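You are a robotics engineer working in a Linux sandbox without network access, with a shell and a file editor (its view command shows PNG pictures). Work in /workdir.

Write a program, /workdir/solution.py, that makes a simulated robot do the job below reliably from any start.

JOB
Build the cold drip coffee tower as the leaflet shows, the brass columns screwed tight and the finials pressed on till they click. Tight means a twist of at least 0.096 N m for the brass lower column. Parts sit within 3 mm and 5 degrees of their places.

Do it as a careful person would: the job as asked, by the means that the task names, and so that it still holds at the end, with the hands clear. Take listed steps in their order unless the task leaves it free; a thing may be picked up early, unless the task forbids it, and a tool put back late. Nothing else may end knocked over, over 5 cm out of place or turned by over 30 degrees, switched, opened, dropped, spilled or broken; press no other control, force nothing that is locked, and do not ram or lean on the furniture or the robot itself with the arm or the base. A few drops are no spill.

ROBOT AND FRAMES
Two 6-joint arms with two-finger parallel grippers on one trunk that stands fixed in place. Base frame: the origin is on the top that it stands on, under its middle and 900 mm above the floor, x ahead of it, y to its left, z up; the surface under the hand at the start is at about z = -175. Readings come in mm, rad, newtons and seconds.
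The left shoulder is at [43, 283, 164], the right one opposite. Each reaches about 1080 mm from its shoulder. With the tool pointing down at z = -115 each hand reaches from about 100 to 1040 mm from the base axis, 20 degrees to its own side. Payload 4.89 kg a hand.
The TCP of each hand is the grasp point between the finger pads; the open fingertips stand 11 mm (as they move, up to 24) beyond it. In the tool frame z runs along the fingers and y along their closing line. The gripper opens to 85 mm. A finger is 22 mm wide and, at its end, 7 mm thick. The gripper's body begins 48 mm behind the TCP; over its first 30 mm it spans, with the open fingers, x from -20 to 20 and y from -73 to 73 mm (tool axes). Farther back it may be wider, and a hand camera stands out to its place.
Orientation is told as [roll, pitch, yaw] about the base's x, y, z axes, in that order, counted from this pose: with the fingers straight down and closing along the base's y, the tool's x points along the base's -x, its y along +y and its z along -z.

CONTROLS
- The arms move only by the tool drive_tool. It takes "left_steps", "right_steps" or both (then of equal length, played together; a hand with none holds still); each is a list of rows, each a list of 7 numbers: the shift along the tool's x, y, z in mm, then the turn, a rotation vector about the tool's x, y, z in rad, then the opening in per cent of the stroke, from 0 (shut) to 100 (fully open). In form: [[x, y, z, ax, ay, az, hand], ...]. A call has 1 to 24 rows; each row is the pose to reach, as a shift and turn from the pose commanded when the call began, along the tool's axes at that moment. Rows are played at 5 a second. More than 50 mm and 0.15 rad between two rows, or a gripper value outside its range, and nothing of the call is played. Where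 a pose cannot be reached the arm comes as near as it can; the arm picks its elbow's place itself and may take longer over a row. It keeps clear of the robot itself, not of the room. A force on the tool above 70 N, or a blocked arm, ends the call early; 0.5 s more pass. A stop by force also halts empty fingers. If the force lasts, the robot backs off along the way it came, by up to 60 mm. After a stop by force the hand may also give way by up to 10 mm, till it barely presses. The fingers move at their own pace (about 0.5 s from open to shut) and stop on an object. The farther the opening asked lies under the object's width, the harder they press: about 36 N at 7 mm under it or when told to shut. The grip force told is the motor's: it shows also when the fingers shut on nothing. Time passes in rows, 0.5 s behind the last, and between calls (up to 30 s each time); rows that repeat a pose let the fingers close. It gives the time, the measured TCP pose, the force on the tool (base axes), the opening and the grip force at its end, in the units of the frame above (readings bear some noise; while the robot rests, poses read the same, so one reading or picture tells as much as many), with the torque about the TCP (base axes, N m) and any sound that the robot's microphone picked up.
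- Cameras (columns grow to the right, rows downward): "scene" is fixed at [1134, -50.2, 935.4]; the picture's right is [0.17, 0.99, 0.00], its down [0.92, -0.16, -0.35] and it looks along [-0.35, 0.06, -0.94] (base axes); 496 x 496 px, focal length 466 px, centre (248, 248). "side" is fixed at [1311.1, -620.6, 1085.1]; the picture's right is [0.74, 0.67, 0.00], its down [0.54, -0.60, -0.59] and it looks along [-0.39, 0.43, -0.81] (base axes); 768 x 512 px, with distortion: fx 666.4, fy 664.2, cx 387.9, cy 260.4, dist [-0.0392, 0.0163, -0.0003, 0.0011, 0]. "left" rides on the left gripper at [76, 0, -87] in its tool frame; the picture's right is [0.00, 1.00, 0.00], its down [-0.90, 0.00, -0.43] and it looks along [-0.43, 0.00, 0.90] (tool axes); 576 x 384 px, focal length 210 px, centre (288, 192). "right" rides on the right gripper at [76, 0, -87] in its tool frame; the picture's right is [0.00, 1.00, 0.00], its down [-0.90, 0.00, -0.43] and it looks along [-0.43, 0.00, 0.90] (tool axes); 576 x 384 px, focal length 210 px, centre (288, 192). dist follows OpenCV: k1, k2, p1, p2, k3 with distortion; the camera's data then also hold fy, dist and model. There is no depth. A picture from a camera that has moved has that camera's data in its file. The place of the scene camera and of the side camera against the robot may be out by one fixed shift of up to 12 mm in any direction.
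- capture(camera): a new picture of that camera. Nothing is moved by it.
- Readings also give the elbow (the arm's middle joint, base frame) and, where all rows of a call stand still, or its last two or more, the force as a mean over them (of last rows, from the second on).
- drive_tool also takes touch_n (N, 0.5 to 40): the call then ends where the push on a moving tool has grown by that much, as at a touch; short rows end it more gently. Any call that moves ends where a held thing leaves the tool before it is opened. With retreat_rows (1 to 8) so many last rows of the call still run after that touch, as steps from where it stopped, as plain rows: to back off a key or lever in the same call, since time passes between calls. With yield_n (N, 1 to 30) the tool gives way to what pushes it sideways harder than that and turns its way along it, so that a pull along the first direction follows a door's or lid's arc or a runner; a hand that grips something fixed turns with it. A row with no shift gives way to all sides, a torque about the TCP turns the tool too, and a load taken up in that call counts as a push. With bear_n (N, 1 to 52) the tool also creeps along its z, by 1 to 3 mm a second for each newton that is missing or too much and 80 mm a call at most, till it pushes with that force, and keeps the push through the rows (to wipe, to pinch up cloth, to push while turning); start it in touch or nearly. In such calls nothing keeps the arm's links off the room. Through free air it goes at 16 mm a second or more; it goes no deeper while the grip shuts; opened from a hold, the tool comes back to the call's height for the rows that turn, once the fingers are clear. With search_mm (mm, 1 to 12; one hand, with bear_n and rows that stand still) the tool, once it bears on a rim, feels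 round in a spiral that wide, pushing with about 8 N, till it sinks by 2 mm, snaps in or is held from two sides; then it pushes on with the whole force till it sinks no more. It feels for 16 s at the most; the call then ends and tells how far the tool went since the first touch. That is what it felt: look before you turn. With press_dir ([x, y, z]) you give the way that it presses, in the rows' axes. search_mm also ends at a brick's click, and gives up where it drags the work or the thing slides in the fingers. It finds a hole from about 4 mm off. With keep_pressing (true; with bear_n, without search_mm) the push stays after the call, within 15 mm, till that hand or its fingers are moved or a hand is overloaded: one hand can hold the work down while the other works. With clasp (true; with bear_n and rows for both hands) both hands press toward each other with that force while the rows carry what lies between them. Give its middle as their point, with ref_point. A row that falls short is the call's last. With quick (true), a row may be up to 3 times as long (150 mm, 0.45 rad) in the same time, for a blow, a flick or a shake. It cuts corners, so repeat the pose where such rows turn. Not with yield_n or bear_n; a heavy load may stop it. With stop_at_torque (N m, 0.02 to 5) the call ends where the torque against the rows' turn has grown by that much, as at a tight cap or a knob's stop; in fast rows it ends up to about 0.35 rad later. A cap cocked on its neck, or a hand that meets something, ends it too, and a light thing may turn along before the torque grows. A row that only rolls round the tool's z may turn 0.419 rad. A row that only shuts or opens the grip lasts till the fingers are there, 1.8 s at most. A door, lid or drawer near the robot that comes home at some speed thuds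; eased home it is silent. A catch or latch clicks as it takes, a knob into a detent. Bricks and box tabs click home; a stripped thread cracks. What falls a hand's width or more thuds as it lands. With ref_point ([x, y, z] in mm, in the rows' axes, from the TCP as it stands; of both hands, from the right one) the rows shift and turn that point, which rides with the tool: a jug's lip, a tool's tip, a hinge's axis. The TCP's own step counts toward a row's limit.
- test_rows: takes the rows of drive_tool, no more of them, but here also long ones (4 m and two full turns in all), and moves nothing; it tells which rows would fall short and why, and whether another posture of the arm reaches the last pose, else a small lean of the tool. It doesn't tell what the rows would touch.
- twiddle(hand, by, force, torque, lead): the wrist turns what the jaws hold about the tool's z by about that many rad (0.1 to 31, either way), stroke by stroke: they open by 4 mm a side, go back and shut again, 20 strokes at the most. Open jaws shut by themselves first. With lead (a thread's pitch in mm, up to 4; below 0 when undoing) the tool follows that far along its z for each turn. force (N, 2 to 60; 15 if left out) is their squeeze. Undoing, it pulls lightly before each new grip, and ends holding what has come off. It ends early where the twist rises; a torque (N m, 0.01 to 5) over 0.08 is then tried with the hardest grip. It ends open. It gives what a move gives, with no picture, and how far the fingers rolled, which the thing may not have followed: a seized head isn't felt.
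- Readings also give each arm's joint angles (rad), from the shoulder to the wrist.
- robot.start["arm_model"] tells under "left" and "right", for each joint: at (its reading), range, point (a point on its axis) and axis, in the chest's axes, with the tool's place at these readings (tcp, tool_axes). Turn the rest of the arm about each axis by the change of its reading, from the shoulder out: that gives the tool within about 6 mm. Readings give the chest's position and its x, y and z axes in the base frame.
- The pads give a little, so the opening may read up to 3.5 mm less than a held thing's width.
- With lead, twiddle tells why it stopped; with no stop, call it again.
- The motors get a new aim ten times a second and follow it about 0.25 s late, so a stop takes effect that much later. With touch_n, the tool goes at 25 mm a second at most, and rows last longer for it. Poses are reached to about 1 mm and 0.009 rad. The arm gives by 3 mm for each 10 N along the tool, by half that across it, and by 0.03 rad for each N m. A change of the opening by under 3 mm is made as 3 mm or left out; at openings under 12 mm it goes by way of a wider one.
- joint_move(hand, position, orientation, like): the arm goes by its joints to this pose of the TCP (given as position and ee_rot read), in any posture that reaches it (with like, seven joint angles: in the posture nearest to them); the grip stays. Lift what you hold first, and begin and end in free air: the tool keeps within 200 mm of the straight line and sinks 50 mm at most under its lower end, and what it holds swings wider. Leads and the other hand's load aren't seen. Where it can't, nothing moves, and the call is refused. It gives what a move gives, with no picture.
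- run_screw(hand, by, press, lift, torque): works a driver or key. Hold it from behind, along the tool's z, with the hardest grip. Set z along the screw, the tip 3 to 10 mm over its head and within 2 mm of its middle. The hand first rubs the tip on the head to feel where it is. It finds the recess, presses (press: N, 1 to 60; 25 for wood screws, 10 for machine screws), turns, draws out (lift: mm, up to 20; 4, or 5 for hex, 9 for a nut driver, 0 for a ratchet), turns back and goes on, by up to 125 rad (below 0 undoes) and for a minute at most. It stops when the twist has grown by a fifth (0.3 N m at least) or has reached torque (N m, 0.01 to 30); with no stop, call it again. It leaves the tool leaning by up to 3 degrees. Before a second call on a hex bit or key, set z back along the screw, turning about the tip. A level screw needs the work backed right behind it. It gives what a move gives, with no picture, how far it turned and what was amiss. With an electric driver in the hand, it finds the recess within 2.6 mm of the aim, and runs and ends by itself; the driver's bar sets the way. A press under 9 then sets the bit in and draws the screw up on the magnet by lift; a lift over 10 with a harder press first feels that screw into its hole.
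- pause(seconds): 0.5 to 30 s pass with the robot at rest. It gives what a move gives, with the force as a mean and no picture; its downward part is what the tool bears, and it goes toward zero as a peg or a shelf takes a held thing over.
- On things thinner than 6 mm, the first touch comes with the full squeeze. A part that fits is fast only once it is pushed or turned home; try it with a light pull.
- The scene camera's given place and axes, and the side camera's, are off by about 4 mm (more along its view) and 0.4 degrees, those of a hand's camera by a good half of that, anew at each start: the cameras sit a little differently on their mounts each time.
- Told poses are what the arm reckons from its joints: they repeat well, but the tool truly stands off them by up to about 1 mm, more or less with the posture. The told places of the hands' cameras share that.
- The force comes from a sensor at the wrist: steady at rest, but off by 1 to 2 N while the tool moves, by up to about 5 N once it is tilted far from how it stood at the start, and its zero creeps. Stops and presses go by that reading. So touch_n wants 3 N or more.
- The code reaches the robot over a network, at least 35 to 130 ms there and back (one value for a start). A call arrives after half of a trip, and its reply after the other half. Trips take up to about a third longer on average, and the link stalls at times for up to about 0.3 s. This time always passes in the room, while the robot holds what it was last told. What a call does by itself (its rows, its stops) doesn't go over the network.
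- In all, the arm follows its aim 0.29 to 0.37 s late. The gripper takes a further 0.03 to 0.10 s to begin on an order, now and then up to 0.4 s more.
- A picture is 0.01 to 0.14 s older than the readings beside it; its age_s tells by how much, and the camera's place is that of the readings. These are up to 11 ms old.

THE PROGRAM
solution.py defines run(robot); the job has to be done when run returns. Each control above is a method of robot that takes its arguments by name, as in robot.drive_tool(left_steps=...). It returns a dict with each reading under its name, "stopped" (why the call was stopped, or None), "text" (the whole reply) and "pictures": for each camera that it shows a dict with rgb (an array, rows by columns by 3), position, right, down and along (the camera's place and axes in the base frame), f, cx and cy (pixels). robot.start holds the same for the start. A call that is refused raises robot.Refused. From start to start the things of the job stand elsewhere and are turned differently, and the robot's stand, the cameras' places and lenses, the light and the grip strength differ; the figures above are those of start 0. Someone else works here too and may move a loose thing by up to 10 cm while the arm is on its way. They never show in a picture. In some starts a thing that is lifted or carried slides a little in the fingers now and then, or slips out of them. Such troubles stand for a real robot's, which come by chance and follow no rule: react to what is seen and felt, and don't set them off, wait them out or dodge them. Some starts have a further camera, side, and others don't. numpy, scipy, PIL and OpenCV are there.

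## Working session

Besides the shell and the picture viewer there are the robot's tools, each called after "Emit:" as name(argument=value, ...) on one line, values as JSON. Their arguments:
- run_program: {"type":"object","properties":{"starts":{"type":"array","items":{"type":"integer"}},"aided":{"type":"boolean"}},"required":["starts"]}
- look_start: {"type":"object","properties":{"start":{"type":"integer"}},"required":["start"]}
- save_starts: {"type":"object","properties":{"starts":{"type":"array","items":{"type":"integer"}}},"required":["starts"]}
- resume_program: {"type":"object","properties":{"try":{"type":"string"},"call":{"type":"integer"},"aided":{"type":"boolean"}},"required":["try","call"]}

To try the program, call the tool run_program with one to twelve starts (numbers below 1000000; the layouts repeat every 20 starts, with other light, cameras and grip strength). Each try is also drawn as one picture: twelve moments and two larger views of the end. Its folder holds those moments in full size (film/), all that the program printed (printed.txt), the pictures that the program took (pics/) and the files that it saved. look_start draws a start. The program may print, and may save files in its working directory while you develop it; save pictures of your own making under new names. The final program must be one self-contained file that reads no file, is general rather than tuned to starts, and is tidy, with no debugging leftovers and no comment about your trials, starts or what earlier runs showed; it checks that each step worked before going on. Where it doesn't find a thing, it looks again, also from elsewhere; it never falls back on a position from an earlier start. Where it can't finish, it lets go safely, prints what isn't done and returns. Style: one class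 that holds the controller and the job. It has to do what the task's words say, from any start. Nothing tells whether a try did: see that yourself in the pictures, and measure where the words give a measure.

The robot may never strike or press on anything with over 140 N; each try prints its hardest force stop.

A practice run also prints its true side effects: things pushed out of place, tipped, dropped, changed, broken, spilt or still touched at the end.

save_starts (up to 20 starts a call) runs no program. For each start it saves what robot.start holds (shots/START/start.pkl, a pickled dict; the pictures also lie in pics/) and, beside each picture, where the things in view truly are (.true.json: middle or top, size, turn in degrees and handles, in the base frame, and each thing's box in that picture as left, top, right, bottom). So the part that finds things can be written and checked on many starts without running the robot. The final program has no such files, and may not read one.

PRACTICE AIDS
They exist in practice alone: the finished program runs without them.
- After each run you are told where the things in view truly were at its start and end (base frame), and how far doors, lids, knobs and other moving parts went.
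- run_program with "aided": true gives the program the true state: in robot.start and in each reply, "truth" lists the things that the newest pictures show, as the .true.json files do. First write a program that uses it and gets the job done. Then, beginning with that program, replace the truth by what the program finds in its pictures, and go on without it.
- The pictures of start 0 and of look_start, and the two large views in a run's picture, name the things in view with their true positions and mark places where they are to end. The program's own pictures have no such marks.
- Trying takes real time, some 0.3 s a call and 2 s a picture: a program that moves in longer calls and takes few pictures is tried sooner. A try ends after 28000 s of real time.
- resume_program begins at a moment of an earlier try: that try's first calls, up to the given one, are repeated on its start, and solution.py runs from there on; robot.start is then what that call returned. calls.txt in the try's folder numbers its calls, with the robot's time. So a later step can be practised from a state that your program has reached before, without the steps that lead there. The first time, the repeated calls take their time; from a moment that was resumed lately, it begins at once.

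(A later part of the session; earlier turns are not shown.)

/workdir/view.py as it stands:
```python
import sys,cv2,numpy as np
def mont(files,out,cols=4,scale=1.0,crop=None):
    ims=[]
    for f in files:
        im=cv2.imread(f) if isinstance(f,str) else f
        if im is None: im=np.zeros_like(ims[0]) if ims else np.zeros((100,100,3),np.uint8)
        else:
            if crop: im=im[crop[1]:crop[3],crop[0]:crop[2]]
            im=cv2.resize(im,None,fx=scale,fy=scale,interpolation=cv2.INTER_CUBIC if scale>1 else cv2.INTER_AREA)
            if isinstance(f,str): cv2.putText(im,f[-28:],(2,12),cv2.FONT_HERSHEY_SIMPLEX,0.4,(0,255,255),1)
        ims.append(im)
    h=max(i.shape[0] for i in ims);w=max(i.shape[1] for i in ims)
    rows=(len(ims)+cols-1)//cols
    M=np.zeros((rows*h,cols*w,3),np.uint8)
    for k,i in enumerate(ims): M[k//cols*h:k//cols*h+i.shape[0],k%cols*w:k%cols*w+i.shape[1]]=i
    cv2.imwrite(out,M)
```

```bash
cd /workdir; cat > lib0.py <<'E'
import numpy as np, cv2, pickle, time
from scipy.spatial.transform import Rotation as Rot
R0=np.diag([-1.,1.,-1.])
def rmat(rpy): return Rot.from_euler('xyz',rpy).as_matrix()@R0
def rpy(R): return Rot.from_matrix(R@R0).as_euler('xyz')
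def down(yaw,pitch=0.,roll=0.):
    return Rot.from_euler('xyz',np.radians([roll,pitch,yaw])).as_matrix()@R0
class B:
    def __init__(s,robot):
        s.r=robot; s.last=robot.start; s.open={'left':100.,'right':100.}; s.n=0
        for h in s.open: s.open[h]=min(100.,s.last[h+'_gripper_width']/0.85)
    def pose(s,h): return np.array(s.last[h+'_position'],float),rmat(s.last[h+'_ee_rot'])
    def note(s,r,show=False):
        if 'left_position' in r: s.last=r
        if show or r.get('stopped'): print(r['text'])
        return r
    def rows(s,h,p,R=None,op=None,step=40.,turn=0.14,hold=0):
        p0,Ra=s.pose(h)
        if R is None: R=Ra
        if op is not None: s.open[h]=float(op)
        d=Ra.T@(np.array(p,float)-p0); w=Rot.from_matrix(Ra.T@R).as_rotvec()
        n=int(max(1,np.ceil(np.linalg.norm(d)/step),np.ceil(np.linalg.norm(w)/turn)))
        rows=[[*(d*k/n),*(w*k/n),s.open[h]] for k in range(1,n+1)]
        rows+= [rows[-1]]*hold
        return [[float(x) for x in r] for r in rows]
    def go(s,h,p,R=None,op=None,step=40.,turn=0.14,hold=0,show=False,**kw):
        if R is None: R=s.pose(h)[1]
        for it in range(6):
            rows=s.rows(h,p,R,op,step,turn,hold)
            r=s.note(s.r.drive_tool(**{h+'_steps':rows[:24]},**kw),show)
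            if len(rows)<=24 or r['stopped']: break
        return r
    def cap(s,c,name):
        r=s.r.capture(camera=c); p=r['pictures'][c]
        cv2.imwrite(f'{name}.png',p['rgb'][...,::-1])
        q={k:v for k,v in p.items()}
        if c in s.open: q['tcp']=s.pose(c)
        pickle.dump(q,open(f'{name}.pkl','wb')); return p
E
cat > ex1.py <<'E'
def run(robot):
    b=B(robot)
    r=b.go('left',[750,260,200],down(0),show=True)
    print(r.keys(),list(r['pictures']))
    print(robot.capture(camera='left').keys())
    r=b.go('left',[750,260,200],down(-90),show=True)
    r=b.go('left',[750,260,200],down(-165),show=True)
    o=np.array([510,55,-175.]);ex=np.array([-55,425,0.]);ey=np.array([-142,-24,279.])
    n=np.cross(ex,ey);n/=np.linalg.norm(n)
    R=down(-168,-36)
    print(R@np.array([-.43,0,.9]),n)
    k=0
    for (u,v,dist) in [(.5,.62,300),(.2,.72,150),(.5,.72,150),(.8,.72,150),(.8,.45,150),(.5,.45,150),(.2,.45,150),(.2,.25,170),(.5,.25,170),(.8,.25,170)]:
        c=o+ex*u+ey*(v-0.1)+n*dist
        p=c-R@np.array([76,0,-87.])
        p[2]=max(p[2],-70)
        r=b.go('left',p,R,op=100)
        print(p,b.pose('left')[0],b.last['left_joint angles'])
        b.cap('left',f'leaf{k}');k+=1
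E
cat lib0.py ex1.py > solution.py
```

```text
(no output)
```

Emit:
run_program(starts=[0], aided=true)

```text
start 0: the program ran to its end; ended at 24 s after 24 calls; force stops 0; side effects: none; picture: runs/002_start0/film.png
truly, at the start (base frame, mm): coffee tower base middle [669.0, -48.0, -159.0], turned -40.0 degrees; small coffee carafe middle [641.0, 337.0, -138.0], turned 87.0 degrees; carafe funnel middle [732.0, -371.0, -161.0], turned -78.0 degrees; black upper column middle [675.0, -425.0, -122.0], turned 90.0 degrees; black upper column middle [675.0, -340.0, -122.0], turned 90.0 degrees; black upper column middle [675.0, -255.0, -122.0], turned 90.0 degrees; walnut tower shelf middle [647.0, 197.0, -155.0], turned 87.0 degrees; walnut tower shelf middle [798.0, 298.0, -155.0], turned 87.0 degrees; amber grounds cup middle [716.0, 333.0, -141.0], turned 87.0 degrees; white filter disc middle [820.0, -425.0, -155.0], turned 90.0 degrees; steel drip spreader middle [820.0, -340.0, -159.0], turned 90.0 degrees; blue water chamber middle [775.0, 159.0, -136.0], turned 87.0 degrees; red drip valve middle [848.0, 155.0, -149.0], turned 87.0 degrees; walnut chamber lid middle [820.0, -255.0, -158.0], turned 90.0 degrees; brass lower column middle [605.0, -425.0, -113.0], turned 90.0 degrees; brass lower column middle [605.0, -340.0, -113.0], turned 90.0 degrees
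truly, at the end (base frame, mm): coffee tower base middle [669.0, -48.0, -159.0], turned -40.0 degrees; small coffee carafe middle [641.0, 337.0, -138.0], turned 87.0 degrees; carafe funnel middle [732.0, -371.0, -161.0], turned -78.0 degrees; black upper column middle [675.0, -425.0, -122.0], turned 90.0 degrees; black upper column middle [675.0, -340.0, -122.0], turned 90.0 degrees; black upper column middle [675.0, -255.0, -122.0], turned 90.0 degrees; walnut tower shelf middle [647.0, 197.0, -155.0], turned 87.0 degrees; walnut tower shelf middle [798.0, 298.0, -155.0], turned 87.0 degrees; amber grounds cup middle [716.0, 333.0, -141.0], turned 87.0 degrees; white filter disc middle [820.0, -425.0, -155.0], turned 90.0 degrees; steel drip spreader middle [820.0, -340.0, -159.0], turned 90.0 degrees; blue water chamber middle [775.0, 159.0, -136.0], turned 87.0 degrees; red drip valve middle [848.0, 155.0, -149.0], turned 87.0 degrees; walnut chamber lid middle [820.0, -255.0, -158.0], turned 90.0 degrees; brass lower column middle [605.0, -425.0, -113.0], turned 90.0 degrees; brass lower column middle [605.0, -340.0, -113.0], turned 90.0 degrees
: 0.1
left_joint angles: [0.038, 0.529, 0.0, 1.272, 1.798, 1.571, -1.532]
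left_elbow: [273.9, 404.9, 530.9]
right_position: [674.1, -299.5, 138.8]
right_ee_rot: [0.0, 0.0, 0.0]
right_wrist_force: [0.0, 0.1, -0.3]
right_ft_torque: [0.0, 0.0, 0.0]
right_gripper_width: 85.1
right_gripper_force: 0.1
right_joint angles: [-0.021, 0.389, 0.0, 1.648, 2.037, 1.571, -0.021]
right_elbow: [221.0, -416.9, 557.0]
left joints allow a turn about the tool's z of: [1.396, -4.538]
chest position: [0.1, -0.0, 164.1]
chest axes: [[1.0, 0.0, 0.0], [0.0, 1.0, 0.0], [0.0, 0.0, 1.0]]
t: 7.4
left_position: [749.8, 259.5, 199.6]
left_ee_rot: [-0.003, -0.002, -2.885]
left_wrist_force: [1.1, -0.1, 0.3]
left_ft_torque: [0.02, 0.15, 0.01]
left_gripper_width: 85.1
left_gripper_force: 0.1
left_joint angles: [0.038, 0.529, 0.0, 1.271, 1.798, 1.574, -2.847]
left_elbow: [273.9, 404.9, 530.9]
right_position: [674.1, -299.5, 138.8]
right_ee_rot: [0.0, 0.0, 0.0]
right_wrist_force: [0.0, 0.1, -0.1]
right_ft_torque: [-0.01, 0.0, 0.0]
right_gripper_width: 85.1
right_gripper_force: 0.0
right_joint angles: [-0.021, 0.389, 0.0, 1.648, 2.037, 1.571, -0.021]
right_elbow: [221.0, -416.9, 557.0]
left joints allow a turn about the tool's z of: [0.175, -5.76]
chest position: [0.1, -0.0, 164.1]
chest axes: [[1.0, 0.0, 0.0], [0.0, 1.0, 0.0], [0.0, 0.0, 1.0]]
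[-0.85772201 -0.18231444 -0.47536764] [0.88139297 0.11406262 0.45840611]
[562.91635534 265.82322876  81.88903288] [563.7 265.3  81.9] [-0.016, 0.538, 0.0, 1.55, 1.473, 1.454, -2.986]
[433.00741051 118.8138359   41.02811677] [433.  118.6  40.7] [0.255, 0.449, 0.0, 1.834, 1.705, 1.304, -2.751]
[416.50741051 246.3138359   41.02811677] [417.3 246.5  41.4] [0.019, 0.325, 0.0, 2.012, 1.719, 1.435, -2.957]
[400.00741051 373.8138359   41.02811677] [407.7 318.8  40.6] [-0.127, 0.276, 0.0, 2.084, 1.735, 1.527, -3.06]
[438.34741051 380.2938359  -34.30188323] [411.8 324.3  32.5] [-0.134, 0.297, 0.0, 2.08, 1.756, 1.539, -3.06]
[454.84741051 252.7938359  -34.30188323] [453.9 252.3 -34.1] [0.009, 0.531, 0.0, 1.957, 1.869, 1.445, -2.965]
[471.34741051 125.2938359  -34.30188323] [472.4 124.4 -33.7] [0.227, 0.632, 0.0, 1.773, 1.82, 1.316, -2.779]
[517.37526982 132.37508828 -70.        ] [517.7 133.8 -70.3] [0.197, 0.754, 0.0, 1.66, 1.829, 1.333, -2.812]
[500.87526982 259.87508828 -70.        ] [499.9 259.9 -69.6] [-0.005, 0.665, 0.0, 1.834, 1.881, 1.452, -2.974]
[484.37526982 387.37508828 -70.        ] [491.2 332.  -69.7] [-0.133, 0.632, 0.0, 1.901, 1.911, 1.529, -3.063]
```

```bash
cd /workdir; ls runs/002_start0 runs/002_start0/pics; head -c 3000 runs/002_start0/printed.txt; cat runs/002_start0/calls.txt | head -30; python3 -c "
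from view import *
mont([f'runs/002_start0/leaf{i}.png' for i in range(10)],'v/a.png',3,1)"
```

```text
runs/002_start0:
calls.txt
film
film.png
leaf0.pkl
leaf0.png
leaf1.pkl
leaf1.png
leaf2.pkl
leaf2.png
leaf3.pkl
leaf3.png
leaf4.pkl
leaf4.png
leaf5.pkl
leaf5.png
leaf6.pkl
leaf6.png
leaf7.pkl
leaf7.png
leaf8.pkl
leaf8.png
leaf9.pkl
leaf9.png
pics
printed.txt
solution.py

runs/002_start0/pics:
000_left.json
000_left.png
000_right.json
000_right.png
000_scene.json
000_scene.png
000_side.json
000_side.png
002_left.json
002_left.png
007_left.json
007_left.png
009_left.json
009_left.png
012_left.json
012_left.png
014_left.json
014_left.png
016_left.json
016_left.png
018_left.json
018_left.png
021_left.json
021_left.png
023_left.json
023_left.png
025_left.json
025_left.png
027_left.json
027_left.png
t: 1.4
left_position: [749.8, 260.2, 200.2]
left_ee_rot: [-0.002, -0.002, 0.0]
left_wrist_force: [0.2, 0.1, -0.4]
left_ft_torque: [0.0, 0.02, -0.01]
left_gripper_width: 85.1
left_gripper_force: 0.2
left_joint angles: [0.037, 0.525, 0.0, 1.274, 1.801, 1.569, 0.037]
left_elbow: [273.0, 404.9, 532.1]
right_position: [674.2, -299.3, 138.8]
right_ee_rot: [0.0, 0.0, 0.0]
right_wrist_force: [0.1, -0.1, -0.2]
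right_ft_torque: [0.02, 0.02, 0.0]
right_gripper_width: 85.1
right_gripper_force: 0.0
right_joint angles: [-0.021, 0.389, 0.0, 1.648, 2.037, 1.571, -0.021]
right_elbow: [221.2, -416.0, 557.1]
left joints allow a turn about the tool's z of: [2.967, -2.967]
chest position: [0.1, -0.0, 164.1]
chest axes: [[1.0, 0.0001, 0.0], [-0.0001, 1.0, 0.0], [0.0, 0.0, 1.0]]
dict_keys(['stopped', 'text', 't', 'left_position', 'left_ee_rot', 'left_wrist_force', 'left_ft_torque', 'left_gripper_width', 'left_gripper_force', 'left_joint angles', 'left_elbow', 'right_position', 'right_ee_rot', 'right_wrist_force', 'right_ft_torque', 'right_gripper_width', 'right_gripper_force', 'right_joint angles', 'right_elbow', "left joints allow a turn about the tool's z of", 'chest position', 'chest axes', 'truth', 'pictures']) []
dict_keys(['stopped', 'text', 'taken', 'truth', 'pictures'])
t: 4.6
left_position: [749.9, 259.8, 199.7]
left_ee_rot: [-0.002, 0.0, -1.569]
left_wrist_force: [0.5, 0.1, 0.2]
left_ft_torque: [0.01, 0.07, -0.03]
left_gripper_width: 85.1
left_gripper_force: 0.1
left_joint angles: [0.038, 0.529, 0.0, 1.272, 1.798, 1.571, -1.532]
left_elbow: [273.9, 404.9, 530.9]
right_position: [674.1, -299.5, 138.8]
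right_ee_rot: [0.0, 0.0, 0.0]
right_wrist_force: [0.0, 0.1, -0.3]
right_ft_torque: [0.0, 0.0, 0.0]
right_gripper_width: 85.1
right_gripper_force: 0.1
right_joint angles: [-0.021, 0.389, 0.0, 1.648, 2.037, 1.571, -0.021]
right_elbow: [221.0, -416.9, 557.0]
left joints allow a turn about the tool's z of: [1.396, -4.538]
chest position: [0.1, -0.0, 164.1]
chest axes: [[1.0, 0.0, 0.0], [0.0, 1.0, 0.0], [0.0, 0.0, 1.0]]
t: 7.4
left_position: [749.8, 259.5, 199.6]
left_ee_rot: [-0.003, -0.002, -2.885]
left_wrist_force: [1.1, -0.1, 0.3]
left_ft_torque: [0.02, 0.15, 0.01]
left_gripper_width: 85.1
left_gripper_force: 0.1
left_joint angles: [0.038, 0.529, 0.0, 1.271, 1.798, 1.574, -2.847]
left_elbow: [273.9, 404.9, 530.9]
right_position: [674.1, -299.5, 138.8]
right_ee_rot: [0.0, 0.0, 0.0]
right_wrist_force: [0.0, 0.1, -0.1]
right_ft_torque: [-0.01, 0.0, 0.0]
right_gripper_width: 85.1
right_gripper_force: 0.0
right_joint angles: [-0.021, 0.389, 0.0, 1.648, 2.037, 1.571, -0.021]
right_elbow: [221.0, -416.9, 557.0]
left joints allow a turn about the tool's z of: [0.175, -5.76]
chest position: [0.1, -0.0, 164.1]
chest axes: [[1.0, 0.0, 0.0], [0.0, 1.0, 0.0], [0.0, 0.0, 1.0]]
[-0.85772201 -0.18231444 -0.47536764] [0.88139297 0.11406262 0.45840611]
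[562.91635534 265.82322876  81.88903288] [563.7 265.3  81.9] [-0.016, 0.538, 0.0, 1.55, 1.473, 1.454, -2.986]
[433.00741051 118.8131 1.4 s drive_tool
2 1.5 s capture
3 4.6 s drive_tool
4 7.4 s drive_tool
5 9.3 s drive_tool
6 9.4 s capture
7 11.4 s drive_tool
8 11.6 s capture
9 13.1 s drive_tool
10 13.2 s capture
11 14.6 s drive_tool
12 14.7 s capture
13 15.7 s drive_tool
14 15.8 s capture
15 17.1 s drive_tool
16 17.2 s capture
17 18.8 s drive_tool
18 18.9 s capture
19 20.1 s drive_tool
20 20.2 s capture
21 21.8 s drive_tool
22 21.9 s capture
23 23.3 s drive_tool
24 23.4 s capture
```

View /workdir/v/a.png

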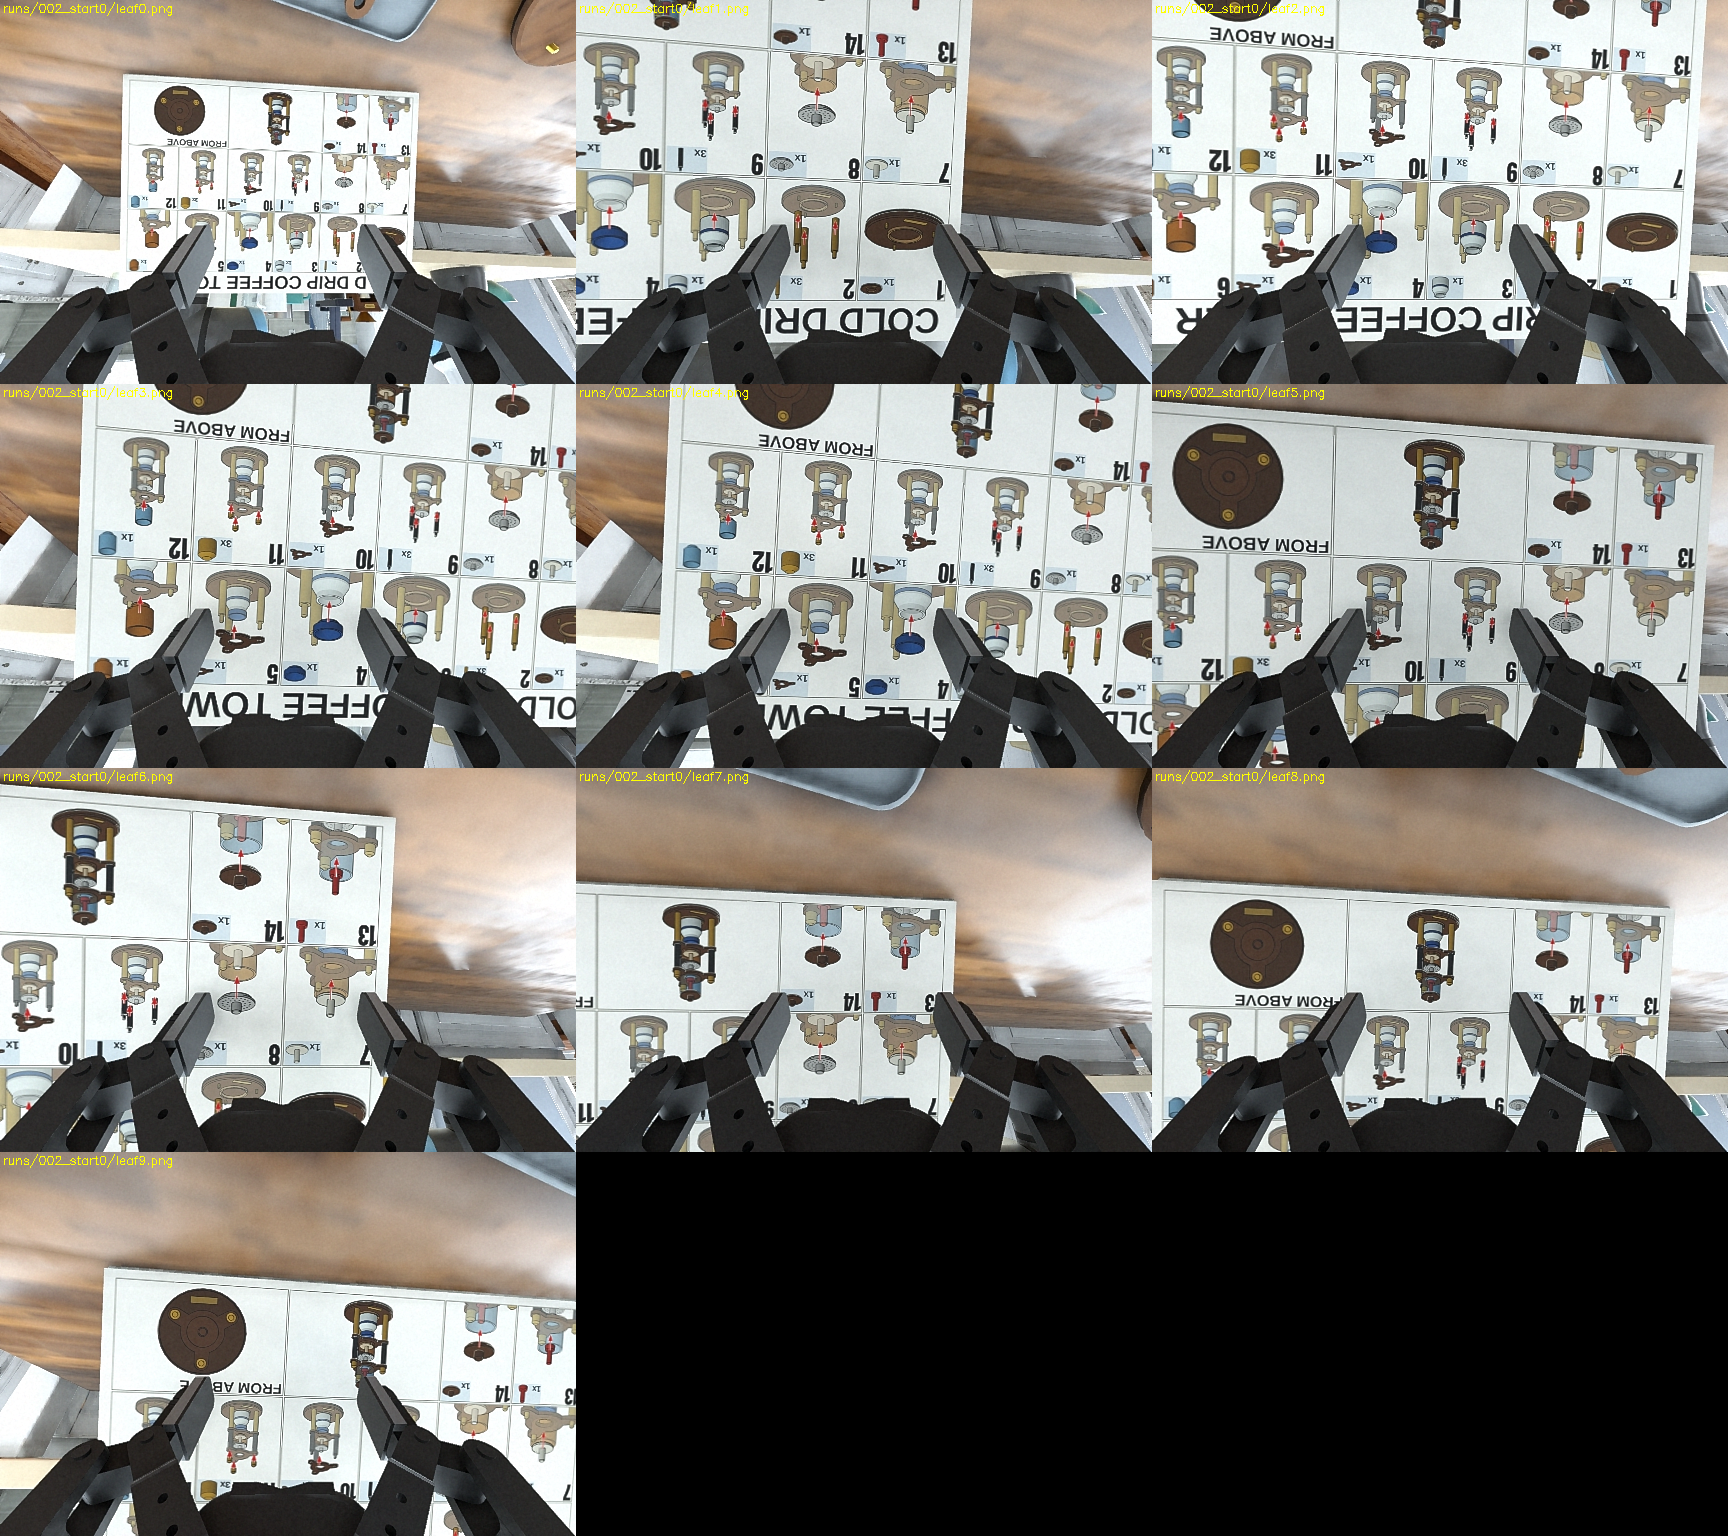

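```bash
cd /workdir; python3 -c "
from view import *
r=lambda i:cv2.imread(f'runs/002_start0/leaf{i}.png')[::-1,::-1].copy()
mont([r(2)[30:330],r(5)[100:360]],'v/a.png',1,3)"
```

```text
(no output)
```

View /workdir/v/a.png

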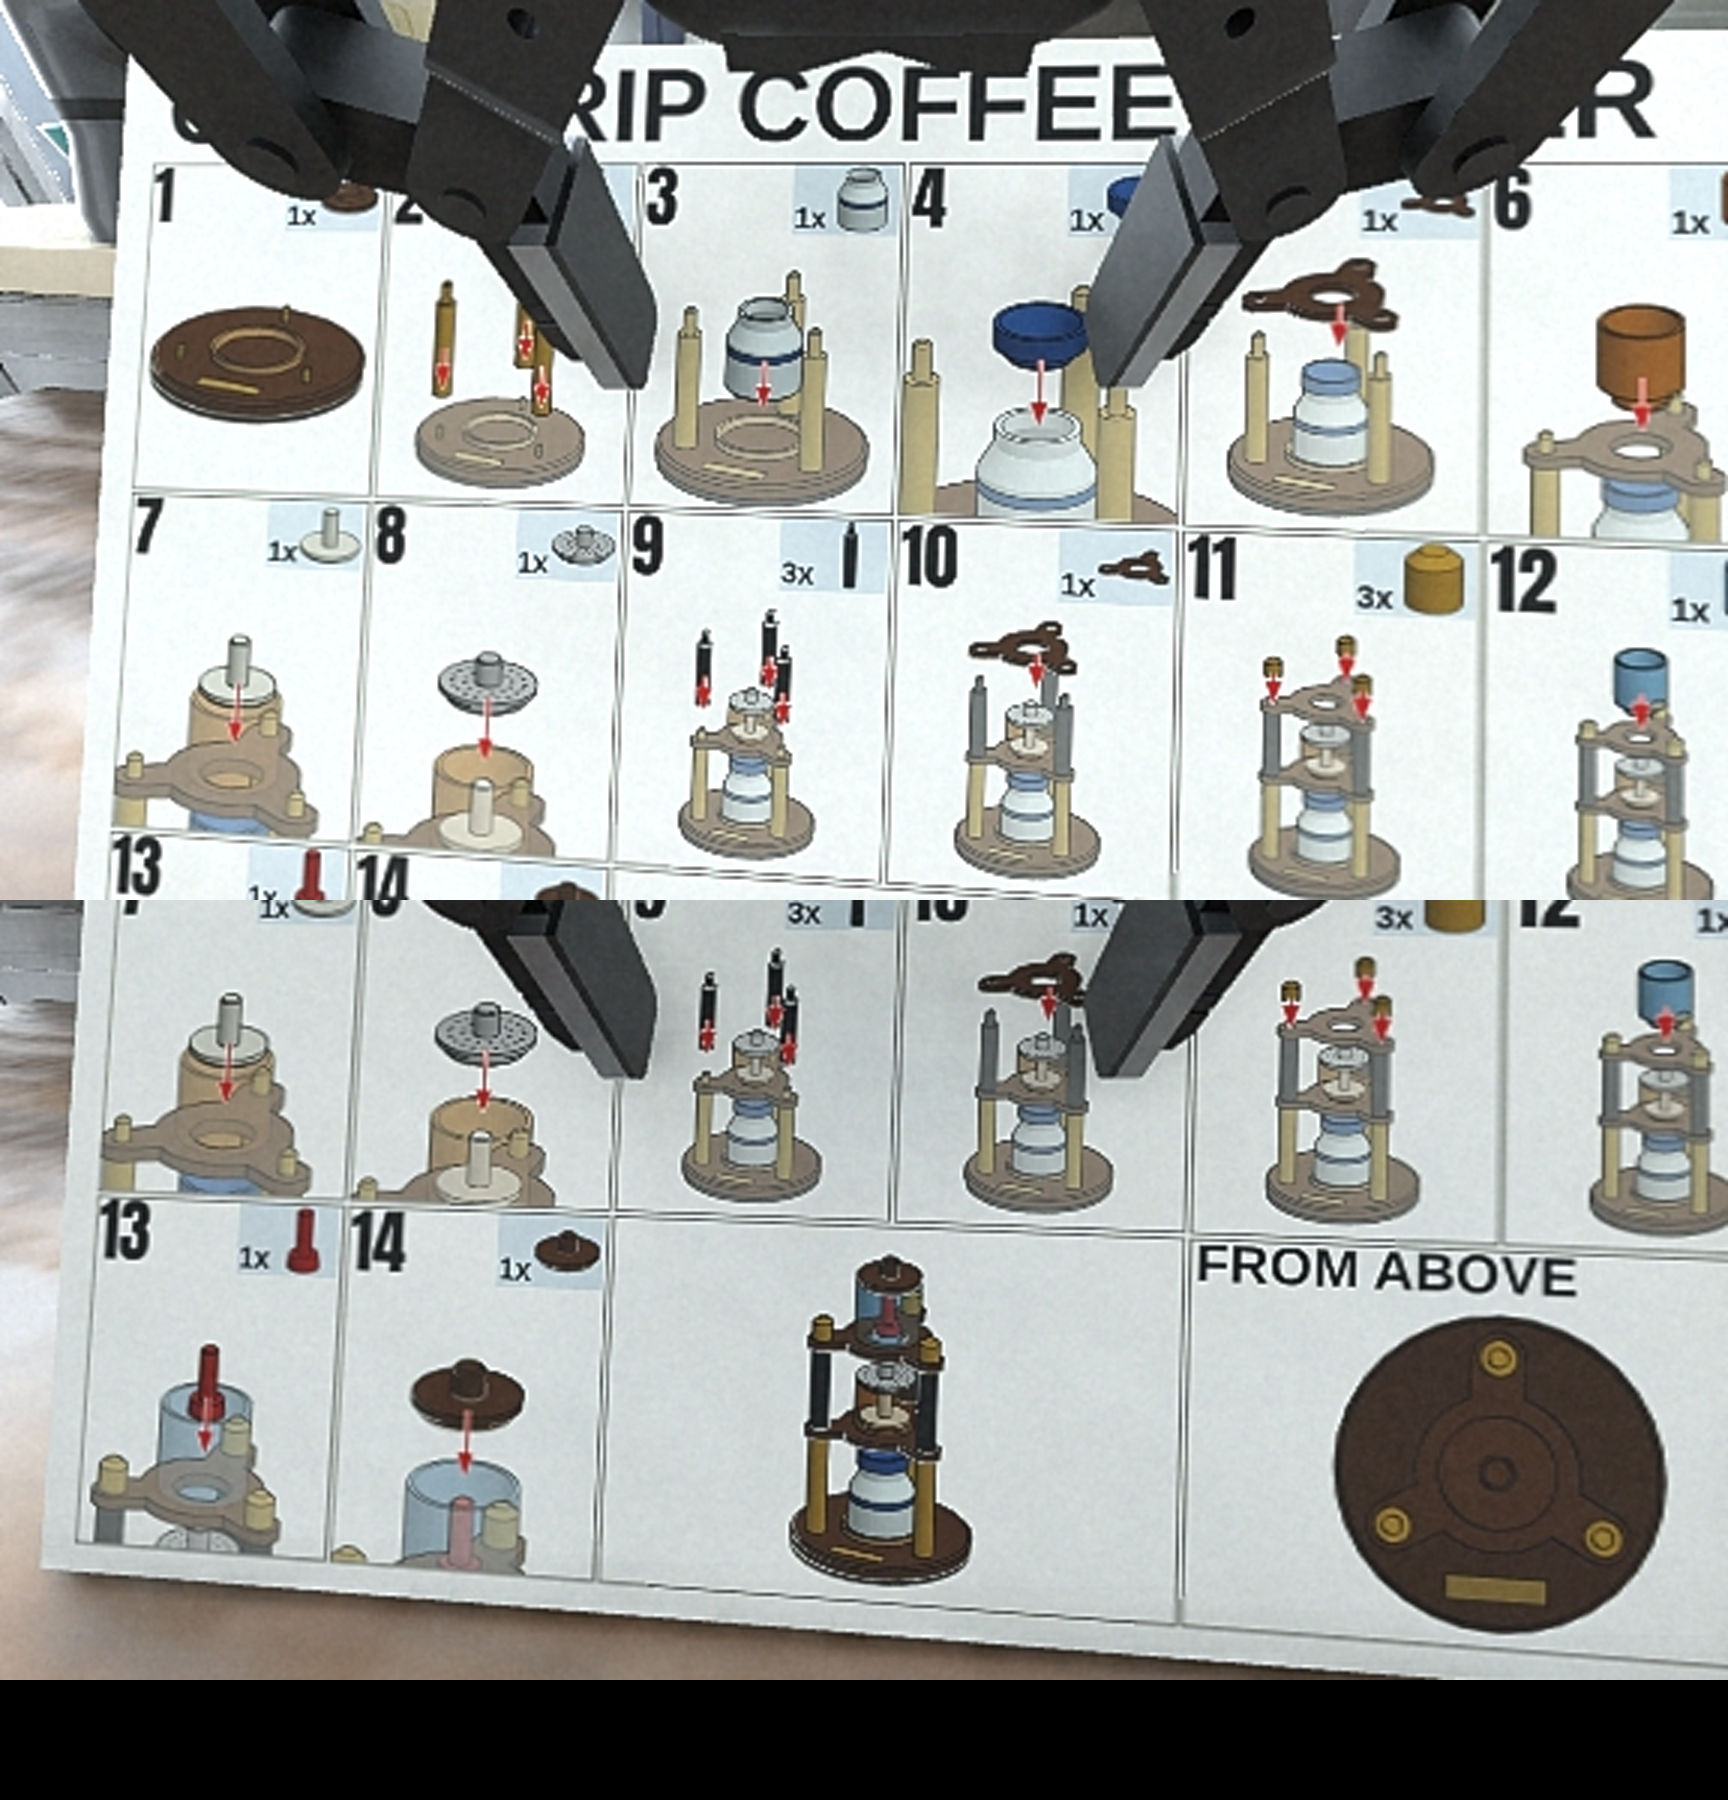

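```bash
cd /workdir; cat > ex2.py <<'E'
def look(b,h,target,yaw,pitch,dist,name,vpix=-0.25):
    R=down(yaw,pitch)
    ax=np.array([-.43,0,.9])+vpix*np.array([-.9,0,-.43]);ax/=np.linalg.norm(ax)
    c=np.array(target)-R@ax*dist
    p=c-R@np.array([76,0,-87.])
    b.go(h,p,R,op=100,hold=1)
    print(name,p.round(),b.pose(h)[0])
    b.cap(h,name)
def run(robot):
    b=B(robot)
    b.go('left',[750,400,120],down(0))
    for k,(y) in enumerate([0,60,120,-60,-120]):
        look(b,'right',[669,-48,-155],y,0,165,f'base{k}')
    b.go('right',[669,-100,0],down(0))
    look(b,'right',[669,-48,-150],0,-35,170,'base5')
    b.go('right',[669,-100,40],down(0))
    look(b,'right',[780,-340,-160],0,0,150,'g0')
    look(b,'right',[820,-340,-160],0,0,150,'g1')
    b.go('right',[760,-340,30],down(0))
    look(b,'right',[640,-340,-90],0,0,170,'g2')
    look(b,'right',[640,-340,-90],90,0,170,'g3')
    b.go('right',[700,-340,30],down(90))
    look(b,'right',[640,-255,-100],90,-40,200,'g4')
    b.go('right',[700,-340,60],down(90))
    b.go('right',[800,-340,30],down(160))
    look(b,'right',[820,-340,-160],160,-45,165,'g5',vpix=0.1)
    look(b,'right',[720,-340,-130],160,-45,185,'g6',vpix=0.1)
    b.go('right',[800,-340,60],down(160))
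    b.go('right',[700,-400,100],down(0))
    look(b,'left',[647,197,-155],0,0,165,'l0')
    look(b,'left',[798,298,-155],0,0,165,'l1')
    look(b,'left',[680,335,-130],0,0,160,'l2')
    look(b,'left',[800,160,-130],0,0,160,'l3')
    b.go('left',[800,200,20],down(-90))
    look(b,'left',[680,335,-130],-90,-50,170,'l4',vpix=0.1)
    b.go('left',[800,300,20],down(-90))
    look(b,'left',[798,298,-155],-90,-50,190,'l5',vpix=0.1)
    b.go('left',[800,300,20],down(-90))
    b.go('left',[800,100,20],down(90))
    look(b,'left',[810,157,-140],90,-50,160,'l6',vpix=0.1)
    look(b,'left',[647,197,-155],90,-50,190,'l7',vpix=0.1)
E
cat lib0.py ex2.py > solution.py
```

```text
(no output)
```

Emit:
run_program(starts=[0])

```text
start 0: the program ran to its end; ended at 86 s after 55 calls; force stops 0; side effects: none; picture: runs/003_start0/film.png
truly, at the start (base frame, mm): coffee tower base middle [669.0, -48.0, -159.0], turned -40.0 degrees; small coffee carafe middle [641.0, 337.0, -138.0], turned 87.0 degrees; carafe funnel middle [732.0, -371.0, -161.0], turned -78.0 degrees; black upper column middle [675.0, -425.0, -122.0], turned 90.0 degrees; black upper column middle [675.0, -340.0, -122.0], turned 90.0 degrees; black upper column middle [675.0, -255.0, -122.0], turned 90.0 degrees; walnut tower shelf middle [647.0, 197.0, -155.0], turned 87.0 degrees; walnut tower shelf middle [798.0, 298.0, -155.0], turned 87.0 degrees; amber grounds cup middle [716.0, 333.0, -141.0], turned 87.0 degrees; white filter disc middle [820.0, -425.0, -155.0], turned 90.0 degrees; steel drip spreader middle [820.0, -340.0, -159.0], turned 90.0 degrees; blue water chamber middle [775.0, 159.0, -136.0], turned 87.0 degrees; red drip valve middle [848.0, 155.0, -149.0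], turned 87.0 degrees; walnut chamber lid middle [820.0, -255.0, -158.0], turned 90.0 degrees; brass lower column middle [605.0, -425.0, -113.0], turned 90.0 degrees; brass lower column middle [605.0, -340.0, -113.0], turned 90.0 degrees
truly, at the end (base frame, mm): coffee tower base middle [669.0, -48.0, -159.0], turned -40.0 degrees; small coffee carafe middle [641.0, 337.0, -138.0], turned 87.0 degrees; carafe funnel middle [732.0, -371.0, -161.0], turned -78.0 degrees; black upper column middle [675.0, -425.0, -122.0], turned 90.0 degrees; black upper column middle [675.0, -340.0, -122.0], turned 90.0 degrees; black upper column middle [675.0, -255.0, -122.0], turned 90.0 degrees; walnut tower shelf middle [647.0, 197.0, -155.0], turned 87.0 degrees; walnut tower shelf middle [798.0, 298.0, -155.0], turned 87.0 degrees; amber grounds cup middle [716.0, 333.0, -141.0], turned 87.0 degrees; white filter disc middle [820.0, -425.0, -155.0], turned 90.0 degrees; steel drip spreader middle [820.0, -340.0, -159.0], turned 90.0 degrees; blue water chamber middle [765.0, 164.0, -136.0], turned 58.0 degrees; red drip valve middle [848.0, 155.0, -149.0], turned 87.0 degrees; walnut chamber lid middle [820.0, -255.0, -158.0], turned 90.0 degrees; brass lower column middle [605.0, -425.0, -113.0], turned 90.0 degrees; brass lower column middle [605.0, -340.0, -113.0], turned 90.0 degrees
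base0 [712. -48. -80.] [711.8 -47.6 -80.2]
base1 [691. -11. -80.] [691.  -11.6 -80.1]
base2 [647. -11. -80.] [647.6 -10.6 -80.2]
base3 [691. -85. -80.] [691.  -85.  -80.3]
base4 [647. -85. -80.] [646.8 -85.3 -80.3]
base5 [658. -48. -61.] [658.1 -47.9 -59.9]
g0 [ 826. -340. -100.] [ 826.2 -339.7 -100.8]
g1 [ 866. -340. -100.] [ 865.7 -340.2  -99.4]
g2 [ 682. -340.  -10.] [ 681.9 -339.4   -9.9]
g3 [ 640. -298.  -10.] [ 640.2 -298.6  -10.3]
g4 [ 640. -297.    7.] [ 640.3 -297.8    7. ]
g5 [ 862. -355. -129.] [ 845.9 -351.7  -87.6]
g6 [ 781. -362.  -94.] [ 780.5 -361.6  -93.7]
l0 [690. 197. -80.] [689.5 196.8 -80.3]
l1 [841. 298. -80.] [841.2 298.4 -79.8]
l2 [724. 335. -60.] [724.5 334.8 -60.2]
l3 [844. 160. -60.] [843.9 159.7 -60.3]
l4 [ 680.  388. -102.] [ 679.3  388.  -100.7]
l5 [ 798.  370. -124.] [ 799.1  371.1 -123.7]
l6 [ 810.  114. -113.] [ 810.6  113.8 -112.6]
l7 [ 647.  125. -124.] [ 646.8  125.7 -123. ]
```

```bash
cd /workdir; python3 -c "
from view import *
d='runs/003_start0/'
mont([d+f'base{i}.png' for i in (0,1,2,5)],'v/a.png',2,1.6,(0,0,576,300))
mont([d+f'g{i}.png' for i in range(1,7)],'v/b.png',2,1.6,(0,0,576,330))
mont([d+f'l{i}.png' for i in range(8)],'v/c.png',2,1.6,(0,0,576,300))
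"
```

```text
(no output)
```

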